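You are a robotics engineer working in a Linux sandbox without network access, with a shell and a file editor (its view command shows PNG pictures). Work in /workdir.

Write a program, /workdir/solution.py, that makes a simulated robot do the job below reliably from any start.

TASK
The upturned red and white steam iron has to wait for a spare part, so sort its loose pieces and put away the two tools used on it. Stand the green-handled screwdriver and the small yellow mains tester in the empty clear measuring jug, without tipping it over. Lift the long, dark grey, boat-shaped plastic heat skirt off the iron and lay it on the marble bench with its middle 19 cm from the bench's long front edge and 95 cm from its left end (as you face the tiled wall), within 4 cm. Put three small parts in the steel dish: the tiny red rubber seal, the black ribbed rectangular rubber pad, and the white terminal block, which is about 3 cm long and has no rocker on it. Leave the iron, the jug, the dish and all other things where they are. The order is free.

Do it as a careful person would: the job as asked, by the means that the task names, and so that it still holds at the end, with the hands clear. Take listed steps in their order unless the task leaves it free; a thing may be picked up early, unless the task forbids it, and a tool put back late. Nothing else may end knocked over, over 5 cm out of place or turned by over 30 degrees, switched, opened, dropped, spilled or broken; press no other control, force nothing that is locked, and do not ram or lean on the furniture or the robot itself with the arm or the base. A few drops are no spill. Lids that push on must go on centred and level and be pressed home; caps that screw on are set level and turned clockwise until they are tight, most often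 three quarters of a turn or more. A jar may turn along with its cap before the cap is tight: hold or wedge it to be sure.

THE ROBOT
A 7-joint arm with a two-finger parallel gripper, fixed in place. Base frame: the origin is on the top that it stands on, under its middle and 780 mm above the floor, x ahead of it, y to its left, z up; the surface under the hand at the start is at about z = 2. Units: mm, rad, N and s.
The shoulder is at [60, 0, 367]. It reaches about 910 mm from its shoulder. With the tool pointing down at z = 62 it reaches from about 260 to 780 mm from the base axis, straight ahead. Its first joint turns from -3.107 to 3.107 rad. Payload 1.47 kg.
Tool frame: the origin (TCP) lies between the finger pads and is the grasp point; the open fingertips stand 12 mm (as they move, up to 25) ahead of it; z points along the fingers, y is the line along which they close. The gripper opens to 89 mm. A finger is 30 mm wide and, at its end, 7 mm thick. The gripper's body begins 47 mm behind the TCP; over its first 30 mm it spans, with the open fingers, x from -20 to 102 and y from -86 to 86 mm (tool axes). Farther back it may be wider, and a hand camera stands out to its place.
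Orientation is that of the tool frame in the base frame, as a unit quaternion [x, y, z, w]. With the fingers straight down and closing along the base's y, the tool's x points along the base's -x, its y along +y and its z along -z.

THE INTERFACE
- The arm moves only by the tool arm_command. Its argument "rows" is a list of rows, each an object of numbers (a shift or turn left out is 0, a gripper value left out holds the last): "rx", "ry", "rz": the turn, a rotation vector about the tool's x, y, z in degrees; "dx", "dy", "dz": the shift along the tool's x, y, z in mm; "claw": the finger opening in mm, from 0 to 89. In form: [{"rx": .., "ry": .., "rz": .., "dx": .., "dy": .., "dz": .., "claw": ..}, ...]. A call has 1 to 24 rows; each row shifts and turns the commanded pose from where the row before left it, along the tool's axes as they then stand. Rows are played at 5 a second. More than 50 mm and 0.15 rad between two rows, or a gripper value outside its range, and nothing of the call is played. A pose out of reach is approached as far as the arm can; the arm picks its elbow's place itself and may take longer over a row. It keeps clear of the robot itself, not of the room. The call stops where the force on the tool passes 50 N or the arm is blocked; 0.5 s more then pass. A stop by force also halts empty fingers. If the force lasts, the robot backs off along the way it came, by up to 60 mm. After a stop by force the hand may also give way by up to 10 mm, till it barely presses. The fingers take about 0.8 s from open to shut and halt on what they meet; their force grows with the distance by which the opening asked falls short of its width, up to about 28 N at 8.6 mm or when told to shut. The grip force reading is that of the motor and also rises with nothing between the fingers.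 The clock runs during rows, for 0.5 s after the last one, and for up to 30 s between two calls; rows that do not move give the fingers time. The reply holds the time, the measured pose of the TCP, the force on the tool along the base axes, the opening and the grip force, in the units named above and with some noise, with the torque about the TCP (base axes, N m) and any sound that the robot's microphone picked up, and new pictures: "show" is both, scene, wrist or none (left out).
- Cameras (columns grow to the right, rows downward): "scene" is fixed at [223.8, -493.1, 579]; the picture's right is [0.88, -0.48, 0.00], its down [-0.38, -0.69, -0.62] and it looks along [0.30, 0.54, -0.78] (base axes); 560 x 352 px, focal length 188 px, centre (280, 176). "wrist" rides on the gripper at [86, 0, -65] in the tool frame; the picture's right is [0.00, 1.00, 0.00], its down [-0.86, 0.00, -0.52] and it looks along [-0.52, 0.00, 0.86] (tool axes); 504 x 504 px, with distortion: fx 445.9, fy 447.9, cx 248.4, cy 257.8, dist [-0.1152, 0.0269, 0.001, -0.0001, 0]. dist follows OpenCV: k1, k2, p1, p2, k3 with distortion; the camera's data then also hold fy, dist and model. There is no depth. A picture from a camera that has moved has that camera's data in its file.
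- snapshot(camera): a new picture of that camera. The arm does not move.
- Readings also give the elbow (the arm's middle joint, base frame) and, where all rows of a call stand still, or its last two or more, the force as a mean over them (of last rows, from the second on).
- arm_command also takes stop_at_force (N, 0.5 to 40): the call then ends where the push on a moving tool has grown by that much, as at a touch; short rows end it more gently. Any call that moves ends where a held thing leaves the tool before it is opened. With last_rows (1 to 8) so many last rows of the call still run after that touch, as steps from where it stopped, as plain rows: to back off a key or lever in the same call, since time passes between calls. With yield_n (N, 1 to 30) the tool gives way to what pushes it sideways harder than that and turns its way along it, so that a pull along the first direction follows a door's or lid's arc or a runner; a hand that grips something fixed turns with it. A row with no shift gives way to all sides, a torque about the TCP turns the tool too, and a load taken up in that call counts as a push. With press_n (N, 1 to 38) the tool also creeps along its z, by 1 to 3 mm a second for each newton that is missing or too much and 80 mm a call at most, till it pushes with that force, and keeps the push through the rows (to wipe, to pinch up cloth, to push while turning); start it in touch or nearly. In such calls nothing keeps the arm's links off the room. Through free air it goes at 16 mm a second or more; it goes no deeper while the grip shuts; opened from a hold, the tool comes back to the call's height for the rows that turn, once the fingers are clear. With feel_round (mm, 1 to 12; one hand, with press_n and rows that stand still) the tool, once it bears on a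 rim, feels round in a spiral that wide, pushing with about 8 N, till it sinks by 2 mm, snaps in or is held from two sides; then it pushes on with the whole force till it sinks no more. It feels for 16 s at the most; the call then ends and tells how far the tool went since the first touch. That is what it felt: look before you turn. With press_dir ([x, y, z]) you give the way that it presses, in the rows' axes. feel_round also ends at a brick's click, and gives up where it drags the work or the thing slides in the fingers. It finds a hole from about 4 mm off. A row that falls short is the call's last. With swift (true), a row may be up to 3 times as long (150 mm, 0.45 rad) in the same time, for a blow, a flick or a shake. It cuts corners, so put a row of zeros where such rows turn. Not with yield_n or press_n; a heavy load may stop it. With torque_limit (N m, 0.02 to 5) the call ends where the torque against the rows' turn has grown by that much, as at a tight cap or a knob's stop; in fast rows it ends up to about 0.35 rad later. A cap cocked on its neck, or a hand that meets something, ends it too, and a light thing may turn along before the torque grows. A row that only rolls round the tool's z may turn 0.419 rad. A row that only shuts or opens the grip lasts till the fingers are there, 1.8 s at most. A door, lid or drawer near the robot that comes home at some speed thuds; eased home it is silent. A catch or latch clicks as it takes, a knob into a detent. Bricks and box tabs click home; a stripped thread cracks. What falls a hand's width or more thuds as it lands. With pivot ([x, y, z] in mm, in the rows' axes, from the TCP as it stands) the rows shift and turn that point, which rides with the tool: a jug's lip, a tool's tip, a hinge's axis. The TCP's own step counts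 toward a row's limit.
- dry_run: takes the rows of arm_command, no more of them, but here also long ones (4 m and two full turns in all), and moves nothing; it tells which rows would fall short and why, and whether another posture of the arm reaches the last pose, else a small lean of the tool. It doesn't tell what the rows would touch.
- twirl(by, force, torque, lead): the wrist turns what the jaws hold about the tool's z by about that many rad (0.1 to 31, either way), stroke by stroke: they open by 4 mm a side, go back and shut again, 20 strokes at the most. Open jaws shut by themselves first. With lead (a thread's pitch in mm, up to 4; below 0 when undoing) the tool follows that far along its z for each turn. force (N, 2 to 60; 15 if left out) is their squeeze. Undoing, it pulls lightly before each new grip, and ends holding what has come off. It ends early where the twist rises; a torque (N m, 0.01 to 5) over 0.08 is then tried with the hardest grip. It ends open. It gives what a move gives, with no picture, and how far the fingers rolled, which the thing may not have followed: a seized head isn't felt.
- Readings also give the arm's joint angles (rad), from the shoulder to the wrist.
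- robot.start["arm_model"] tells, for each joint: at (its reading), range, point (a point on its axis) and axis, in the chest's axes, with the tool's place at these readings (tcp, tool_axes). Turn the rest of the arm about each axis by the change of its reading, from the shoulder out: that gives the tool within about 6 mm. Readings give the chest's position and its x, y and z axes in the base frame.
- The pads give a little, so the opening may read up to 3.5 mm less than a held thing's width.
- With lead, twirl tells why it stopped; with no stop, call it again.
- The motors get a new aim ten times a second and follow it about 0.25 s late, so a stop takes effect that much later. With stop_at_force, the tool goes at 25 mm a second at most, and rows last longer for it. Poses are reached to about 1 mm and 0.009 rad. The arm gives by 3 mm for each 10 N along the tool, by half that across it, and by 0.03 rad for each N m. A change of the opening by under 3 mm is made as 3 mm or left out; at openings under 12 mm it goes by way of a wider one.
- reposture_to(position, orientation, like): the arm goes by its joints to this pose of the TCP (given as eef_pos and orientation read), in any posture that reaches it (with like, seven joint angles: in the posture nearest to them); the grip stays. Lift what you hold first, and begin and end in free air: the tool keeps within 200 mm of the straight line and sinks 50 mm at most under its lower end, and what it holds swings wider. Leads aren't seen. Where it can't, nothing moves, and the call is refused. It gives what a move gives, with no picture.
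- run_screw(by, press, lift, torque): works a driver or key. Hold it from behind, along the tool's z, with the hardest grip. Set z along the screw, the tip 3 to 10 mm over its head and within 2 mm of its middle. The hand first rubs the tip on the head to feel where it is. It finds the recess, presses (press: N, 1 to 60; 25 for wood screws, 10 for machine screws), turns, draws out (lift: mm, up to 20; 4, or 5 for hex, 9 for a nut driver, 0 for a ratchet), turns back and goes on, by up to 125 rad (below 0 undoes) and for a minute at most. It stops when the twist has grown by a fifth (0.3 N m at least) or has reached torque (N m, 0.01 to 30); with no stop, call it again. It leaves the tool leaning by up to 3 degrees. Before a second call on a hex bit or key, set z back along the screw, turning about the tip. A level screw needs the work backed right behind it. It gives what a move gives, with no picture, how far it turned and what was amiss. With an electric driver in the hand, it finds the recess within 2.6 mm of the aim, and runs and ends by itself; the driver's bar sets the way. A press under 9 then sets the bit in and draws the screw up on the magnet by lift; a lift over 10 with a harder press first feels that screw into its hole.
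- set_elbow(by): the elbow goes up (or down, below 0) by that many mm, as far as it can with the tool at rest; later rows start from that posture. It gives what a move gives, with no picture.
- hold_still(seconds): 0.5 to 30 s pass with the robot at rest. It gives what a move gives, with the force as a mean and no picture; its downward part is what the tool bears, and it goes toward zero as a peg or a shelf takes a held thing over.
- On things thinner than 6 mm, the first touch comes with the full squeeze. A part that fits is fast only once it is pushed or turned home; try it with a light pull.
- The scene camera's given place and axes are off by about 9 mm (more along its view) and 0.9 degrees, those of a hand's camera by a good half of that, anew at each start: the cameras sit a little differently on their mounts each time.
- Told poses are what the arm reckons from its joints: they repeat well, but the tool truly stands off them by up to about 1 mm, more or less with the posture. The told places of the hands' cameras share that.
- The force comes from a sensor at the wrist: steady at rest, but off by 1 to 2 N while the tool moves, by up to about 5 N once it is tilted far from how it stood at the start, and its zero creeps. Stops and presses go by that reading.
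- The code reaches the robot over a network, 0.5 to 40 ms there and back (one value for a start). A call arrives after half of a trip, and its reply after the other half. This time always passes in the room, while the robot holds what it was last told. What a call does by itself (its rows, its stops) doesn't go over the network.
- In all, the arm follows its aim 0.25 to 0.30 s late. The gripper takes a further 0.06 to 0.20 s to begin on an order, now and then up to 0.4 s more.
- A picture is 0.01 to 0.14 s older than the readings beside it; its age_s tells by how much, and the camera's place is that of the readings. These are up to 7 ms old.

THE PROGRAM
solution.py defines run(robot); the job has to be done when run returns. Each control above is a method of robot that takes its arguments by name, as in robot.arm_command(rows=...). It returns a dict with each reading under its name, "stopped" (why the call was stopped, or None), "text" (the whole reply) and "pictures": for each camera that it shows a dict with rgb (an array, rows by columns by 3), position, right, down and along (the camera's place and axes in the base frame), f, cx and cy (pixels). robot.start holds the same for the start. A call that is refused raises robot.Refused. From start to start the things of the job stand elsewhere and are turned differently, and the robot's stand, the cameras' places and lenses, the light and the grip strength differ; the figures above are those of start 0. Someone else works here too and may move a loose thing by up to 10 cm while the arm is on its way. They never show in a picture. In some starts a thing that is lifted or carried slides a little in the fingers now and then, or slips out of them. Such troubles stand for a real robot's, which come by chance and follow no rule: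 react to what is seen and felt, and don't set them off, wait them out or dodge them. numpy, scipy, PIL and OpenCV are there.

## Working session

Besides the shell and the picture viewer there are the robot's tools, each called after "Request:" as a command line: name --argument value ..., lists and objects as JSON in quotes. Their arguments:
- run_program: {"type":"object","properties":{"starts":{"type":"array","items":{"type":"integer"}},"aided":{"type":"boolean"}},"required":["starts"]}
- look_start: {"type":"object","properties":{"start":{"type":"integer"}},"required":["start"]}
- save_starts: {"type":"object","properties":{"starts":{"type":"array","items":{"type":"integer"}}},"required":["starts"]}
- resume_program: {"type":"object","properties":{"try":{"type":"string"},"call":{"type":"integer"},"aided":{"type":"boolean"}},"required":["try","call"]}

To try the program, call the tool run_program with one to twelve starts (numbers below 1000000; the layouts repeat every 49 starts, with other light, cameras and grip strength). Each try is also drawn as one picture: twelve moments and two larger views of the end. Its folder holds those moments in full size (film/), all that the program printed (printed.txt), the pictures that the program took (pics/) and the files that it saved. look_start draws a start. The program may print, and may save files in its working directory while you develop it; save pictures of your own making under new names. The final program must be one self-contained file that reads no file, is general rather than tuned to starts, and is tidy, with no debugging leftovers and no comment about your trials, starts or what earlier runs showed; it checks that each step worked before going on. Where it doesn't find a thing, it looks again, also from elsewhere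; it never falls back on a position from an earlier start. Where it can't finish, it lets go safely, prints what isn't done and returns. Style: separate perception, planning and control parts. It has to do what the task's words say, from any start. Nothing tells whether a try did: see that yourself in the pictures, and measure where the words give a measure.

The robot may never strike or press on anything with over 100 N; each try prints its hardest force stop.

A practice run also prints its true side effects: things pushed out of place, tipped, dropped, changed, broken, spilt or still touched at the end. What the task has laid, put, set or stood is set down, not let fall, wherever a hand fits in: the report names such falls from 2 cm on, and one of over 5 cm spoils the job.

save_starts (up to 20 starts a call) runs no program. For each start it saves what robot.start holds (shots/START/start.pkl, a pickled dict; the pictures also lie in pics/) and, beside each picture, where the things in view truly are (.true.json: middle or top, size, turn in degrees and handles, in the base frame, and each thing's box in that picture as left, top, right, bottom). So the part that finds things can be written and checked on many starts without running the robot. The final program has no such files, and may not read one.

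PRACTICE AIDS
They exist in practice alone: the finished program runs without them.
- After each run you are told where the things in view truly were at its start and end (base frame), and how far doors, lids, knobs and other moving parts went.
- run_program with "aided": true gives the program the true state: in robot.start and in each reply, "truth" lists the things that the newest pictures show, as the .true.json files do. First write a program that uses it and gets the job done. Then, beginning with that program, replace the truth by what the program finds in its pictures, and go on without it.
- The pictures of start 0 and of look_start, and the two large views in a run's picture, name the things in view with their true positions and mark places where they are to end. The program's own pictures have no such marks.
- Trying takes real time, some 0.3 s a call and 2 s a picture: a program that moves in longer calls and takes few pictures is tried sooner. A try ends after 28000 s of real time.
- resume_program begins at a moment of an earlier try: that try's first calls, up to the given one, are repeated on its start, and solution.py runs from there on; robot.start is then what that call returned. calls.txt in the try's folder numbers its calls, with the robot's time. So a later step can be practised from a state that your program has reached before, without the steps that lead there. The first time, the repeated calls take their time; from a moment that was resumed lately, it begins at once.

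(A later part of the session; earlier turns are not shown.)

```bash
cd /workdir/dev; cat parts/35_scene.py parts/40_kinematics.py
```

```text
# ======================================================================================
# Perception: the scene as a whole
# ======================================================================================

EDGES = {DISH: (DISH_EDGES, 0.45), JUG: (JUG_BODY_EDGES, 0.3), SKIRT: (SKIRT_EDGES, 0.38),
         PAD: (PAD_EDGES, 0.42), BLOCK: (BLOCK_EDGES, 0.45)}
SKIRT_HEIGHTS = (150.0, 1.0, 120.0, 180.0, 80.0, 40.0)


def is_dark(view, points):
    shown = view.shows(points)
    return shown.any() and np.percentile(view.sample(view.light, points)[shown], 35) < 125


def colour_share(view, colour, points):
    """The share of the visible points that have the colour."""
    strength, levels = colour_strength(view, colour)
    shown = view.shows(points)
    return float(np.mean(view.sample(strength, points)[shown] > levels[0])) if shown.sum() > 3 else 0.0


def patch_middle(view, colour, space):
    """The middle of all pixels of the colour within the outline that the points cast, or None."""
    strength, levels = colour_strength(view, colour)
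    corners = view.project(space)
    inside = np.zeros(view.clear.shape, np.uint8)
    cv2.fillConvexPoly(inside, cv2.convexHull(corners[corners[:, 0] > -5e3].astype(np.int32)), 1)
    rows, cols = np.nonzero(ndimage.binary_opening((strength > levels[0]) & (inside > 0) & view.clear))
    return (cols.mean(), rows.mean()) if len(rows) > 80 else None


class Scene:
    """Where the things of the job were last seen, and how to find them in new views."""

    def __init__(self):
        self.bench = None
        self.places = {}        # sightings from close up
        self.leads = {}         # rough sightings from wide views, likeliest first
        self.lost_at = {}
        self.in_dish = {}       # sightings as from the dish's middle
        self.iron = np.empty((0, 3))

    def note(self, thing, sighting):
        self.places[thing] = sighting
        for record in (self.leads, self.lost_at, self.in_dish):
            record.pop(thing, None)
        if thing is SKIRT and sighting.pose.p[2] > 100 and not len(self.iron):
            self.iron = sighting.pose(box_points([box((-140, 135), (-75, 75), (30 - sighting.pose.p[2], -9))], 14))

    def lose(self, thing, near):
        self.places.pop(thing, None)
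        self.lost_at[thing] = near

    def best_guesses(self):
        return {**{thing: leads[0] for thing, leads in self.leads.items() if leads}, **self.places}

    def _distance_to(self, thing, point):
        guess = self.best_guesses().get(thing)
        return flat_distance(guess.pose.p, point) if guess else np.inf

    # ---- rough leads from wide views

    def gather_leads(self, thing, views):
        if isinstance(thing, Body):
            chart = Chart(self.bench.edge, (-150, 0), (1000, WORK_DEPTH), 3.0)
            self.leads[thing] = [Sighting(pose, 1 - score) for score, pose in self._search(thing, views, chart)[:3]]
            return
        found = [s for view in views for s in self._silhouettes(thing, view)]

        def support(sighting):
            centre = sighting.pose(thing.middle)
            agreeing = sum(1.2 - s.misfit for s in found if flat_distance(s.pose(thing.middle), centre) < 25)
            return agreeing / np.sqrt(1 + sum(view.shows(centre) for view in views))

        self.leads[thing] = sorted(best_per_place(found, 25), key=support, reverse=True)[:3]

    def _silhouettes(self, thing, view):
        found = (sight_tools if thing in TOOLS else sight_parts)(view, thing, MAT_TOP / 2)
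        out = []
        for sighting in found:
            centre = sighting.pose(thing.middle)
            if thing in TOOLS or self._lies_free(view, thing, centre):
                eye, rise = view.pose.p, self.bench.ground(centre) - MAT_TOP / 2
                out.append(replace(sighting, pose=sighting.pose.shifted((eye - centre) * rise / (eye - centre)[2])))
        return out

    def _lies_free(self, view, part, centre):
        """Whether a small thing seen there is on the mat or the marble, and not on something else."""
        if any(self._distance_to(vessel, centre) < 0.75 * vessel.radius for vessel in (DISH, JUG)):
            return False
        around = ring(0.6 * part.size[0] + 7, 0, 3) + at_height(centre, MAT_TOP)
        return self.bench.on_marble(centre) or view.sample(mat_coloured(view), around).mean() > 0.4

    def _search(self, thing, views, chart):
        outline, least = EDGES[thing]
        found = []
        for z in SKIRT_HEIGHTS if thing is SKIRT else (MAT_TOP,):
            for score, pose in outline.search(views, chart, z, most=4):
                if thing is JUG and self._distance_to(DISH, pose.p) < 110:
                    continue
                if thing is not SKIRT or any(is_dark(view, pose(ring(40, 3))) for view in views):
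                    found.append((score, pose))
            if any(score > 1.25 * least for score, _ in found):
                break
        return sorted(found, key=lambda hit: -hit[0])

    # ---- exact places from close views

    def sight(self, thing, views, near):
        """The thing as close views taken round the point `near` show it, or None."""
        if not isinstance(thing, Body):
            found = [s for view in views for s in self._silhouettes(thing, view)]
            found = [s for s in found if s.misfit < 0.8]
            if found or thing not in EDGES:
                return min(found, key=lambda s: s.misfit, default=None)
        outline, least = EDGES[thing]
        if thing in PARTS:
            hits = outline.search(views, Chart.around(near, 150, 0.8 if thing is BLOCK else 1.2), MAT_TOP / 2)
            hits = [(0, Pose(at_height(pose.p, self.bench.ground(pose.p)), pose.R)) for _, pose in hits
                    if self._lies_free(views[0], thing, pose.p)]
        else:
            hits = self._search(thing, views, Chart.around(near, 150 + outline.radius, 2.5))
        free = {DISH: "xy", JUG: "xy", SKIRT: "xyzabc"}.get(thing, "xyc")
        score, pose = max((outline.refine(pose, views, free) for _, pose in hits[:2]), key=lambda hit: hit[0],
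                          default=(0, None))
        if score < least:
            return None
        if thing is JUG:
            pose = max((upright(pose.p, a * DEG) for a in range(0, 360, 6)), key=lambda p: JUG_EDGES.score(p, views))
            pose = JUG_EDGES.refine(pose, views, "xyc")[1]
        return Sighting(pose, 1 - score, getattr(thing, "size", None))

    def follow_up(self, thing, view):
        """The thing as a view from the hovering hand shows it, if it is still about where it was."""
        old = self.places[thing]
        centre = old.pose(thing.middle)
        if not isinstance(thing, Body):
            for sighting in self._silhouettes(thing, view):
                if flat_distance(sighting.pose(thing.middle), centre) < 14:
                    return sighting
        if thing in EDGES:
            outline, least = (JUG_EDGES, EDGES[JUG][1]) if thing is JUG else EDGES[thing]
            score, pose = outline.refine(old.pose, [view], "xy" if thing in (DISH, JUG) else "xyc", need=0.25)
            return replace(old, pose=pose) if score > 0.7 * least and flat_distance(pose.p, old.pose.p) < 10 else None
        axis = np.linspace(0.1, 0.9, 20)[:, None] * [thing.coloured, 0, 0] if thing in TOOLS else ring(4, 7, 2)
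        return old if colour_share(view, thing.colour, old.pose(axis)) > 0.8 else None

    def shows_well(self, thing, view):
        return view.shows(self.places[thing].pose(EDGES[thing][0].points)).mean() > 0.45

    # ---- checks of the result

    def part_in_dish(self, part, view):
        """Whether the view shows the part in the dish; notes how it lies there."""
        dish = self.places[DISH].pose.p
        floor = dish + DISH_FLOOR_HEIGHT * UP

        def inside(sightings):
            return [s for s in sightings if flat_distance(s.pose.p, dish) < DISH_RIM - 0.4 * part.size[1]]

        found = inside(s for z in (0, 12) for s in sight_parts(view, part, floor[2] + z))
        if part in EDGES and not found:
            outline, least = EDGES[part]
            hits = outline.search([view], Chart.around(floor, DISH_RIM + 10, 0.8), floor[2])
            hits = [outline.refine(pose, [view], "xyc") for _, pose in hits]
            found = inside(Sighting(pose, 1 - score, part.size) for score, pose in hits if score > 0.85 * least)
        if found:
            best = min(found, key=lambda s: s.misfit)
            self.places.pop(part, None)
            self.in_dish[part] = replace(best, pose=best.pose.shifted(-dish))
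        return bool(found)

    def tool_in_jug(self, tool, views):
        """Whether two views show the tool standing in the jug, tip down; notes how it stands."""
        jug = self.places[JUG].pose.p
        space = jug + np.vstack([ring(JUG_FLOOR, 0), ring(JUG_RIM, JUG_HEIGHT), ring(0.5 * tool.length, tool.length)])
        pixels = [patch_middle(view, tool.colour, space) for view in views]
        if len(views) < 2 or any(pixel is None for pixel in pixels):
            return False
        handle, miss = meeting_point([v.pose.p for v in views], [v.rays([p])[0] for v, p in zip(views, pixels)])
        from_tip = tool.length - 0.45 * tool.coloured
        cosine = min((handle[2] - jug[2]) / from_tip, 0.97)
        if miss > 15 or cosine < 0.5 or flat_distance(handle, jug) > JUG_RIM * max(1.0, from_tip / 130):
            return False
        up = cosine * UP + np.sqrt(1 - cosine ** 2) * unit(at_height(handle - jug, 0))
        self.note(tool, Sighting(Pose(handle + up * (tool.length - from_tip), np.roll(frame_from(-up, UP), 1, axis=1)), 1.0))
        return True

    def skirt_error(self):
        """How far the skirt's middle lies from the asked place on the bench."""
        middle = self.bench.corner.inverse()(self.places[SKIRT].pose.p)
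        return float(np.linalg.norm(middle - (SKIRT_FROM_LEFT, SKIRT_FROM_FRONT, 0)))

    # ---- what the hand has to keep clear of

    def dish_contents(self):
        at = self.places[DISH].pose.p
        return np.vstack([np.empty((0, 3))] + [s.pose(box_points(part.boxes(s.size), 5)) + at
                                               for part, s in self.in_dish.items()])

    def clouds(self, without=None, guessed=True):
        """Points on everything known but one thing; `guessed` includes the clutter, whose height is not measured."""
        if self.bench is None:
            return [np.vstack([ring(radius, 220, 30) for radius in range(220, 1000, 30)])]
        guesses = self.best_guesses()
        shapes = {thing: dish_points(s.pose) if thing is DISH else jug_points(s.pose) if thing is JUG
                  else s.pose(box_points(thing.boxes(s.size), 5)) for thing, s in guesses.items()}
        clutter = self.bench.clutter()
        for thing, points in shapes.items():
            if thing in (DISH, JUG):
                clutter = clutter[np.hypot(*(clutter - guesses[thing].pose.p).T[:2]) > thing.radius + 30]
            elif points[:, 2].max() < 60:
                clutter = clutter[spatial.cKDTree(points[:, :2]).query(clutter[:, :2])[0] > 9]
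        if not guessed:
            clutter = clutter[clutter[:, 2] > 50]
        wall = self.bench.edge([(x, WORK_DEPTH, z) for x in range(-300, 1000, 30) for z in range(0, 800, 30)])
        return [clutter, wall, self.iron] + [points for thing, points in shapes.items() if thing is not without]


# ======================================================================================
# Planning: the arm's kinematics and what it has to keep clear of
# ======================================================================================

class Kinematics:
    """Forward and inverse kinematics, for many postures at once."""

    def __init__(self, start):
        model = start["arm_model"]
        chest = Pose(np.array(start["chest position"], float), np.array(start["chest axes"], float).T)
        self.rest = np.array(model["at"])
        self.points = chest(model["point"])
        self.axes = unit(model["axis"]) @ chest.R.T
        self.cross = np.array([np.cross(np.eye(3), axis) for axis in self.axes])
        self.tool = chest * Pose(np.array(model["tcp"], float), np.array(model["tool_axes"], float).T)
        self.shoulder = self.points[0]
        self.low, self.high = np.array(model["range"]).T + [[0.15], [-0.15]]
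        self.low[3], self.high[3] = 0.66, 2.9        # neither stretched straight nor folded shut
        self.low[5], self.high[5] = -1.2, 2.3        # the hand stays off the forearm

    def forward(self, q):
        """TCP places, tool axes, joint points and joint axes of the postures q (n by 7)."""
        change = np.atleast_2d(q) - self.rest
        R, t = np.tile(np.eye(3), (len(change), 1, 1)), np.zeros((len(change), 3))
        points, axes = [], []
        for point, axis, K, angle in zip(self.points, self.axes, self.cross, change.T):
            points.append(R @ point + t)
            axes.append(R @ axis)
            R = R @ (np.eye(3) + np.sin(angle)[:, None, None] * K + (1 - np.cos(angle))[:, None, None] * (K @ K))
            t = points[-1] - R @ point
        return R @ self.tool.p + t, R @ self.tool.R, np.stack(points, 1), np.stack(axes, 1)

    def pose(self, q):
        p, R, _, _ = self.forward(q)
        return Pose(p[0], R[0])

    def descend(self, poses, seeds, upright=0.0, steps=40):
        """Damped least squares from the seeds; gives the postures and which of them arrived."""
        goal_p, goal_R = np.array([a.p for a in poses]), np.array([a.R for a in poses])
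        q = np.array(np.broadcast_to(seeds, (len(poses), 7)), float)
        for step in range(steps + 1):
            p, R, points, axes = self.forward(q)
            twist = Rotation.from_matrix(goal_R @ R.transpose(0, 2, 1)).as_rotvec()
            error = np.hstack([goal_p - p, 200 * twist])
            arrived = np.linalg.norm(error, axis=1) < 0.8
            if step == steps or (arrived.all() and not (upright and step < steps // 2)):
                return q, arrived
            J = np.concatenate([np.cross(axes, p[:, None] - points), 200 * axes], 2).transpose(0, 2, 1)
            wish = np.zeros_like(q)
            if step < steps // 2:
                wish[:, 2] = -upright * q[:, 2]
            for _ in range(2):
                gram = J @ J.transpose(0, 2, 1) + 60 * np.eye(6)
                rest = error - (J @ wish[..., None])[..., 0]
                dq = wish + (J.transpose(0, 2, 1) @ np.linalg.solve(gram, rest[..., None]))[..., 0]
                stuck = ((q <= self.low) & (dq < 0)) | ((q >= self.high) & (dq > 0))
                J = J * ~stuck[:, None, :]
            dq *= np.minimum(1, 0.45 / (np.abs(dq).max(1, keepdims=True) + 1e-9))
            q = np.clip(q + dq, self.low, self.high)

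    def may_reach(self, pose):
        """A quick test that the wrist can be within the arm's stretch of the shoulder."""
        flange = pose.p - 247 * pose.R[:, 2] - self.shoulder
        along = flange @ pose.R[:, 2]
        return np.hypot(along, np.sqrt(max(flange @ flange - along ** 2, 0)) - 76) < 645

    def postures(self, poses):
        """For each pose, the elbow-up postures that reach it."""
        found = [[] for _ in poses]
        index = [i for i, pose in enumerate(poses) if self.may_reach(pose)]
        seeds, owners = [], []
        for i in index:
            pose = poses[i]
            azimuth = bearing(pose.p - 200 * pose.R[:, 2] - self.shoulder)
            side = heading(azimuth + np.pi / 2)
            roll = np.arctan2(-pose.R[:, 0] @ side, -pose.R[:, 1] @ side)
            rolls = [roll] if abs(roll) < 2.0 else [2.7, -2.7]
            sway = np.clip(2 * pose.R[:, 2] @ side, -1.2, 1.2)
            for j5, j6, j7 in [(sway, 0.9, r) for r in rolls] + [(-sway, -0.6, r) for r in rolls] + [
                    (np.copysign(2.2, s), 0.7, wrap(roll - np.copysign(2.2, s))) for s in (-1, 1)]:
                seeds.append([azimuth, 0.3, 0, 1.7, j5, j6, j7])
                owners.append(i)
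        if seeds:
            solved, arrived = self.descend([poses[i] for i in owners], seeds, upright=0.3)
            for i, q, good in zip(owners, solved, arrived):
                if good and abs(q[2]) < 1.1 and all(np.abs(q - other).max() > 0.3 for other in found[i]):
                    found[i].append(q)
        return found

    def strain(self, q):
        """How awkward a posture is: near a limit, stretched, or with the elbow or wrist turned over."""
        margin = np.minimum(q - self.low, self.high - q)
        return float(np.sum(np.maximum(0, 1 - margin / 0.3) ** 2) + 0.5 * q[2] ** 2 + 0.08 * q[4] ** 2
                     + 0.5 * max(0.0, 0.3 - q[5]))


def gap_to_points(boxes, points):
    """The least distance from any of the boxes to any of the points; below 0 inside a box."""
    gap = np.inf
    if len(points):
        for pose, half in boxes:
            beyond = np.abs((points - pose.p) @ pose.R) - half
            outside = np.sqrt((np.maximum(beyond, 0) ** 2).sum(1))
            gap = min(gap, float((outside + np.minimum(beyond.max(1), 0)).min()))
    return gap


def lowest(boxes):
    return min(float(pose.p[2] - np.abs(pose.R[2]) @ half) for pose, half in boxes)


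def gap_to_segment(a, b, points):
    if not len(points):
        return np.inf
    share = np.clip((points - a) @ (b - a) / ((b - a) @ (b - a)), 0, 1)
    return float(np.sqrt(((points - a - share[:, None] * (b - a)) ** 2).sum(1).min()))


def own_stand_points():
    """The robot's base plate and column."""
    column = [ring(62, z, 20) + [60, 0, 0] for z in range(100, 440, 20)]
    return np.vstack(column + [box_points([box((-125, 150), (-125, 225), (40, 100))], 20)])


class Obstacles:
    """Points that the hand, its load and the arm have to keep clear of."""

    STAND = own_stand_points()
    POST = np.array([-95.0, 180.0])

    def __init__(self, clouds):
        self.points = np.vstack([np.empty((0, 3))] + list(clouds))
        self.tree = spatial.cKDTree(self.points)

    def near(self, centre, radius):
        return self.points[self.tree.query_ball_point(centre, radius)]

    def gap(self, boxes, within=60.0):
        """The boxes' clearance, told up to the given distance."""
        return min([within] + [gap_to_points([b], self.near(b[0].p, np.linalg.norm(b[1]) + within)) for b in boxes])

    def hand_gap(self, pose, opening, load=(), within=30.0):
        """Clearance of the hand and its load; for the palm also that from the bench and the stand."""
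        palm = placed(pose, palm_boxes(opening))
        front = placed(pose, finger_boxes(opening) + list(load))
        gap = min(self.gap(palm + front, within), lowest(palm) - 8)
        if np.hypot(pose.p[0], pose.p[1]) < 520:
            gap = min(gap, gap_to_points(palm + front, self.STAND) - 14)
        return gap

    def arm_gap(self, kinematics, q):
        """Clearance of the wrist and forearm from the things and the stand, and of the elbow from the post."""
        p, R, joints, _ = (a[0] for a in kinematics.forward(q))
        elbow, wrist, flange, back = joints[3], joints[4], joints[6], p - 255 * R[:, 2]
        points = self.near(wrist, 300)
        forearm = wrist + 0.6 * (elbow - wrist)
        links = ((flange, back, 42), (back, wrist, 48), (wrist, forearm, 55))
        gaps = [gap_to_segment(a, b, points) - r for a, b, r in links]
        gaps += [gap_to_segment(a, b, self.STAND) - r - 25 for a, b, r in links[:2]]
        gaps += [min(a[2], b[2]) - r - 10 for a, b, r in links]
        gaps += [flat_distance(joint, self.POST) - 145 for joint in (joints[2], elbow, wrist)]
        return min(gaps)
```

```bash
cd /workdir/dev; cat parts/50_plan.py parts/60_control.py
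```

```text
# ======================================================================================
# Planning: views, grasps, set-downs and the routes between them
# ======================================================================================

TIP_CLEARANCE = -0.3     # the closed fingertips just brush the ground, for the deepest grip on flat things


@dataclass
class Reach:
    """A straight move of the hand from `hover` to `pose`, and the posture at its start."""
    cost: float
    pose: Pose
    hover: Pose
    opening: float
    width: float = 0.0
    load: list = field(default_factory=list)
    away: Pose = None
    q: np.ndarray = None


def pinch_pose(centre, closing, tilt, ground, height, width, opening, roll=0.0):
    """The hand with its lowest fingertip corner at the ground and `centre` between the pads.

    A positive tilt points the fingers toward the camera's side, which raises the camera.
    """
    forward = np.cross(closing, -UP)
    R = frame_from(np.sin(tilt) * forward - np.cos(tilt) * UP, forward)
    sign, slant = (1.0 if tilt >= 0 else -1.0), max(abs(tilt), 1e-4)
    over = height - TIP_CLEARANCE
    far = min(over / np.tan(slant), FINGER_WIDTH / np.cos(slant) - over * np.tan(slant))
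    corner = at_height(centre, ground + TIP_CLEARANCE) - sign * forward * (far - over * np.tan(slant)) / 2
    pose = Pose(corner - R @ [-sign * FINGER_WIDTH / 2, 0, fingertip_reach(width)], R)
    pivot, rolled = at_height(centre, ground + height / 2), turn(forward * roll)
    pose = Pose(pivot + rolled @ (pose.p - pivot), rolled @ R)
    bottom = lowest(placed(pose, finger_boxes(width) + finger_boxes(opening)))
    return pose.shifted(UP * (ground + TIP_CLEARANCE - bottom))


def backed_off(pose, distance):
    return pose.shifted(-distance * pose.R[:, 2])


def grasp(cost, hand, opening, width, lift=55.0):
    return Reach(cost, hand, backed_off(hand, 80), opening, width, away=hand.shifted(lift * UP))


def part_grasps(part, pose, size=None):
    """Ways to pinch a small part that lies at the pose, each with how little it is liked."""
    length, width, height = size or part.size
    yaw, ground = bearing(pose.R[:, 0]), pose.p[2]
    if length - width < 3:
        ways = [(0.0, yaw + a * DEG, length, 0.0) for a in range(0, 180, 15)]
    else:
        ways = [(0.0, yaw + np.pi / 2, width, 0.0), (0.6 if length < 50 else 3.0, yaw, length, 0.0)]
        ways += [(1.5, yaw + np.pi / 2 + a * DEG, width + 7, 0.0) for a in (-14, 14)]
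        if length > 50:
            ways += [(cost + 0.8, angle, span, slide) for cost, angle, span, _ in ways if span < 50
                     for slide in (-18, 18)]
    rolls = (0, -4, 4, -8, 8) if length > 50 else (0, -6, 6)
    tilts = range(-48, 49, 8) if height > 9 else range(-32, 33, 8)
    out = []
    for (cost, angle, span, slide), flip, tilt, roll, (tight, spare) in itertools.product(
            ways, (0, np.pi), tilts, rolls, ((0.0, 22), (1.0, 11))):
        if span * abs(np.sin(roll * DEG)) > 0.45 * height:
            continue
        opening = min(WIDE_OPEN, span + spare)
        hand = pinch_pose(pose([slide, 0, 0]), heading(angle + flip), tilt * DEG, ground, 0.85 * height,
                          span, opening, roll * DEG)
        square = abs(np.sin(2 * (angle - yaw))) < 0.1 or length - width < 3
        out.append(grasp(cost + tight + (tilt / 24) ** 2 + abs(roll) / 4, hand, opening, span if square else width))
    return out


def tool_grasps(tool, pose):
    """Ways to take a lying tool by its handle with the fingers slanted toward its tip."""
    along = unit(at_height(pose.R[:, 0], 0))
    ground, width = pose.p[2] - tool.radius, 2 * tool.radius
    out = []
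    for (rank, lean), side, (tight, spare) in itertools.product(enumerate(tool.leans), (1, -1), ((0, 22), (1, 12))):
        hand = pinch_pose(pose([tool.grip_at, 0, 0]), side * np.cross(along, UP), side * max(lean, 0.1) * DEG,
                          ground, tool.radius, width, width + spare)
        out.append(grasp(0.4 * rank + tight, hand, width + spare, width))
    return out


def skirt_grasps(pose):
    """Ways to pinch the skirt's tall side wall, near the balance point."""
    out = []
    for (cost, x), flip, tilt in itertools.product(((0, -12.0), (0.6, -33.0), (1.2, 9.0)), (1, -1), (0, -8, 8)):
        wall = SKIRT_OUTLINE[SKIRT_OUTLINE[:, 1] < -20][::-1]
        before, here, after = np.interp([x - 12, x, x + 12], wall[:, 0], wall[:, 1])
        normal = unit([-(after - before) / 24, 1, 0])
        hand = pose * pinch_pose([x, here + 4.5], flip * normal, tilt * DEG, SKIRT_FLOOR + 1.3, 10, 6, 28)
        out.append(grasp(cost + abs(tilt) / 6, hand, 28.0, 5.0, lift=40.0))
    return out


def correction(thing, planned, seen):
    """The small move that takes a thing from where it was thought to lie to where it is seen."""
    if thing in PARTS:
        spin = 0.0 if thing.round else wrap(bearing(seen.R[:, 0]) - bearing(planned.R[:, 0]), np.pi)
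        seen = Pose(seen.p, turn(UP * spin) @ planned.R)
    return seen * planned.inverse()


def dish_set_downs(part, held, width, dish, taken, size=None):
    """Ways to set a held part on the dish's floor, off the `taken` points and with room left for the rest."""
    load = placed(held, part.boxes(size))
    corners = box_points(part.boxes(size), 40)
    spots = [(0.0, 0.0)] + [(r, a * DEG) for r in (20, 34) for a in range(0, 360, 45)]
    out = []
    for (r, angle), yaw in itertools.product(spots, np.arange(0, 360, 30) * DEG):
        goal = upright(dish.p + r * heading(angle) + (DISH_FLOOR_HEIGHT + 1) * UP, yaw)
        hand = goal * held.inverse()
        spread = np.hypot(*(goal(corners) - dish.p).T[:2]).max()
        if spread > DISH_FLOOR - 4:
            continue
        front = placed(hand, finger_boxes(min(WIDE_OPEN, width + 9)) + load)
        crowd = max(0.0, 10 - gap_to_points(front, taken)) / 2
        out.append(Reach(crowd + abs(r - 20) / 40, hand, hand.shifted(UP * (DISH_HEIGHT - DISH_FLOOR_HEIGHT + 18)),
                         min(WIDE_OPEN, width + 9), width, load))
    return out


def jug_set_downs(tool, held, jug):
    """Ways to stand a held tool tip down on the jug's floor, leaning toward the wall that will carry it."""
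    load = placed(held, tool.boxes())
    tall = tool.length > JUG_HEIGHT
    out = []
    for (rank, (foot, top)), azimuth, spin in itertools.product(
            enumerate(((-6, 37), (-20, 37), (6, 37)) if tall else ((-2, 28), (-10, 20), (-18, 28), (-12, 8))),
            np.arange(0, 360, 30) * DEG, np.arange(0, 360, 20) * DEG):
        way = heading(azimuth)
        up = unit(way * (top - foot) + UP * min(JUG_HEIGHT, tool.length))
        tip = jug.p + way * foot + 4 * UP
        axes = np.roll(frame_from(-up, heading(spin)), 1, axis=1)
        hand = Pose(tip + up * tool.length, axes) * held.inverse()
        if hand.R[2, 2] > 0.1:
            continue
        off_lean = 1 - way @ unit(at_height(hand.R[:, 2], 0) + 1e-6)
        toward_handle = max(0.0, way @ jug.R[:, 0]) if tall else 0.0
        out.append(Reach(0.4 * rank + 0.5 * off_lean + 0.3 * toward_handle, hand, hand.shifted(UP * (JUG_HEIGHT + 20)),
                         2 * tool.radius + 11, 2 * tool.radius, load, hand.shifted(-45 * hand.R[:, 2] + 25 * UP)))
    return out


def skirt_set_downs(held, corner):
    """Ways to lay the held skirt along the bench with its middle on the asked place."""
    load = placed(held, SKIRT.boxes())
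    out = []
    for back, flip, skew in itertools.product((4, 12, 22), (0, np.pi), (0, -6, 6)):
        goal = corner * upright((SKIRT_FROM_LEFT, SKIRT_FROM_FRONT - back, 0.5), flip + skew * DEG)
        hand = goal * held.inverse()
        reach_in = corner.inverse()(goal(SKIRT_OUTLINE))[:, 1].max() - SKIRT_FROM_FRONT
        out.append(Reach(back / 10 + max(0.0, reach_in - 60) / 4, hand, hand.shifted(60 * UP), 22.0, 5.0, load))
    return out


def camera_way(cost, eye, target, right):
    hand = Pose(eye, frame_from(target - eye, right)) * HAND_CAMERA.inverse()
    return Reach(cost, hand, hand, WIDE_OPEN)


def close_views(target, distance, shoulder, sway):
    """Ways to aim the hand camera at the target from above, swayed to one side by that many degrees."""
    outward = unit(at_height(target - shoulder, 0))
    out = []
    for (cost, lean), roll in itertools.product(((0, 6), (0.3, 15), (0.5, -6), (1.2, 24), (1.5, -16), (2.5, 33), (4, 42)),
                                                range(-180, 180, 30)):
        along = unit(np.tan(lean * DEG) * outward + np.tan(sway * DEG) * np.cross(UP, outward) - UP)
        out.append(camera_way(cost + abs(roll) / 180, target - distance * along, target,
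                              heading(bearing(outward) + (roll - 90) * DEG)))
    return out


# Bearing, radius, lean and roll of the survey's views. Those that may be near the wall come last,
# and the changing roll and lean let the camera's mount be worked out.
SURVEY_STOPS = ((20, 480, 10, 0), (-5, 480, 10, 15), (-30, 480, 10, -15), (-55, 480, 10, 0), (-80, 480, 10, 0),
                (-55, 410, -10, 35), (-20, 410, -10, -35), (15, 410, -10, 35), (50, 410, -10, -35),
                (68, 480, 10, 0), (44, 480, 10, 20))


def wide_view(shoulder, azimuth, radius, lean, roll):
    """The hand camera high over the bench, at that bearing and radius from the shoulder."""
    eye = at_height(shoulder + radius * heading(azimuth * DEG), 580)
    along = np.tan(lean * DEG) * heading(azimuth * DEG) - UP
    return camera_way(0.0, eye, eye + along, heading((azimuth + roll - 90) * DEG))


def corner_views(edge, shoulder, distance, swing):
    """Ways to look from in front of the bench at its front edge, that far to the left of the robot."""
    target = edge([-distance, 50, 0])
    out = []
    for extra, radius, roll in itertools.product((0, 12, 24, 36), (430, 380), (0, -25, 25, -50, 50)):
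        eye = at_height(shoulder + radius * heading(bearing(edge.R[:, 0]) - (swing - extra) * DEG), 560)
        right = heading(bearing(target - eye) + (roll - 90) * DEG)
        out.append(camera_way(extra / 12 + abs(roll) / 40, eye, target, right))
    return out


class Planner:
    """Picks among ways of reaching something, and finds a clear route there."""

    def __init__(self, kinematics):
        self.kinematics = kinematics

    @staticmethod
    def travel(a, b):
        return float(np.abs(a - b) @ [0.5, 0.3, 0.3, 0.3, 0.35, 0.25, 0.2])

    def choose(self, ways, obstacles, q_now, need=3.0, wish=12.0, most=3):
        """The best few ways that the arm can follow with at least the needed clearance."""
        ways = sorted((w for w in ways if self.kinematics.may_reach(w.pose)), key=lambda w: w.cost)
        good = []
        while ways and not (len(good) >= most and ways[0].cost > good[0].cost - 0.8):
            batch = []
            while ways and len(batch) < 40:
                way = ways.pop(0)
                gap = self.hand_gap(way, obstacles, need, wish)
                if gap >= need:
                    batch.append(replace(way, cost=way.cost + 3 * (1 - gap / wish) ** 2))
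            good = sorted(good + self._with_postures(batch, obstacles, q_now), key=lambda w: w.cost)
        return good[:most]

    @staticmethod
    def hand_gap(way, obstacles, need, wish=12.0):
        steps = int(np.linalg.norm(way.hover.p - way.pose.p) / 18) + 1
        gap = wish
        for share in np.linspace(0, 1, steps):
            gap = min(gap, obstacles.hand_gap(way.pose.toward(way.hover, share), way.opening, way.load, wish))
            if gap < need:
                return gap
        for share in (0.4, 1.0) if way.away is not None else ():
            gap = min(gap, obstacles.hand_gap(way.pose.toward(way.away, share), way.opening, (), wish))
        return gap

    def _with_postures(self, ways, obstacles, q_now):
        kinematics = self.kinematics
        pairs = [(way, q) for way, found in zip(ways, kinematics.postures([w.pose for w in ways])) for q in found]
        if not pairs:
            return []
        hovering, arrived = kinematics.descend([way.hover for way, _ in pairs], [q for _, q in pairs])
        out = []
        for (way, q), above, good in zip(pairs, hovering, arrived):
            if good and np.abs(above - q).max() < 1.0 and min(
                    obstacles.arm_gap(kinematics, q), obstacles.arm_gap(kinematics, above)) > 5:
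                strain = max(kinematics.strain(q), kinematics.strain(above))
                out.append(replace(way, q=above, cost=way.cost + strain + 0.5 * self.travel(q_now, above)))
        return out

    def route(self, start, goal, obstacles, opening, load=(), margin=14.0):
        """Postures from start to goal between which the arm may go by its joints, or None."""
        def gap(q):
            pose = self.kinematics.pose(q)
            floor = lowest(placed(pose, finger_boxes(opening) + list(load)))
            hand, arm = obstacles.hand_gap(pose, opening, load, margin), obstacles.arm_gap(self.kinematics, q)
            return pose.p, min(hand, arm + 8, floor)

        def roomy(q):
            """Clear by the margin, or by less only on the way out of or into a tight end."""
            p, room = gap(q)
            return room >= min([margin] + [own - 2 + 0.1 * np.linalg.norm(p - end) for end, own in ends])

        def clear(a, b):
            if (id(a), id(b)) not in verdicts:
                shares = np.linspace(0, 1, int(np.abs(a - b).max() / 0.05) + 2)
                verdicts[id(a), id(b)] = all(roomy(a + (b - a) * s) for s in sorted(shares, key=lambda s: abs(s - 0.5)))
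            return verdicts[id(a), id(b)]

        ends, verdicts = [gap(start), gap(goal)], {}
        firsts, lasts = [start] + self._raised(start), [goal] + self._raised(goal)
        for i, j in sorted(itertools.product(range(len(firsts)), range(len(lasts))), key=lambda ij: (max(ij), sum(ij))):
            stops = [start] + [firsts[i]] * (i > 0) + [lasts[j]] * (j > 0) + [goal]
            if all(clear(a, b) for a, b in zip(stops, stops[1:])):
                return stops
        return None

    def _raised(self, q):
        """The posture with the hand ever higher, and at last drawn in over the arm's own middle reach."""
        pose = self.kinematics.pose(q)
        outward = unit(at_height(pose.p - self.kinematics.shoulder, 0))
        middle = np.sign(480 - flat_distance(pose.p, self.kinematics.shoulder)) * outward
        poses = [pose.shifted(rise * (UP + 0.2 * middle)) for rise in (35, 80, 140, 220)]
        raised, arrived = self.kinematics.descend(poses, q)
        high = np.array([q[0] + q[2], -0.1, 0, 1.7, 0, 1.3, np.clip(q[6] + q[4], self.kinematics.low[6],
                                                                      self.kinematics.high[6])])
        return list(raised[arrived]) + [high]


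# ======================================================================================
# Control
# ======================================================================================

class Setback(Exception):
    """A step did not work; the job looks again and tries anew."""


class NoWay(Setback):
    """The arm has no clear way to where it should go."""


class Arm:
    """Moves the arm and the fingers, and keeps the newest readings."""

    def __init__(self, robot):
        self.robot = robot
        self.reading = robot.start

    @property
    def pose(self):
        return Pose(np.array(self.reading["eef_pos"], float), Rotation.from_quat(self.reading["orientation"]).as_matrix())

    @property
    def q(self):
        return np.array(self.reading["joint angles"], float)

    @property
    def opening(self):
        return float(self.reading["grip_width"])

    def _note(self, reply):
        self.reading = reply
        return reply["stopped"]

    def glide(self, goal, speed=150.0, guard=None):
        """Move the hand in a straight line; gives why it ended early, or None."""
        start = self.pose
        count = int(max(np.linalg.norm(goal.p - start.p) / (speed / 5), start.angle_to(goal) / 0.1)) + 1
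        spin = rotvec_of(start.R.T @ goal.R) / count / DEG
        rows = []
        for i in range(count):
            shift = start.toward(goal, i / count).R.T @ (goal.p - start.p) / count
            rows.append(dict(zip(("dx", "dy", "dz", "rx", "ry", "rz"), map(float, [*shift, *spin]))))
        options = {"stop_at_force": guard} if guard else {}
        for first in range(0, count, 24):
            stop = self._note(self.robot.arm_command(rows=rows[first:first + 24], **options))
            if stop:
                return stop
        return None

    def follow(self, kinematics, route, stride=0.8):
        """Go by the joints through the route's postures, in short legs so that the arm keeps to it."""
        for a, b in zip(route, route[1:]):
            count = int(np.abs(b - a).max() / stride) + 1
            for i in range(1, count + 1):
                q = a + (b - a) * i / count
                pose = kinematics.pose(q)
                try:
                    stop = self._note(self.robot.reposture_to(
                        position=pose.p.tolist(), orientation=Rotation.from_matrix(pose.R).as_quat().tolist(),
                        like=q.tolist()))
                except self.robot.Refused as refusal:
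                    raise NoWay(str(refusal)) from None
                if stop:
                    return stop
        return None

    def grip(self, opening):
        self._note(self.robot.arm_command(rows=[{"claw": float(np.clip(opening, 0, WIDE_OPEN))}]))

    def wait(self, seconds):
        self._note(self.robot.hold_still(seconds=seconds))

    def picture(self, camera="wrist"):
        return self.robot.snapshot(camera=camera)["pictures"][camera]
```

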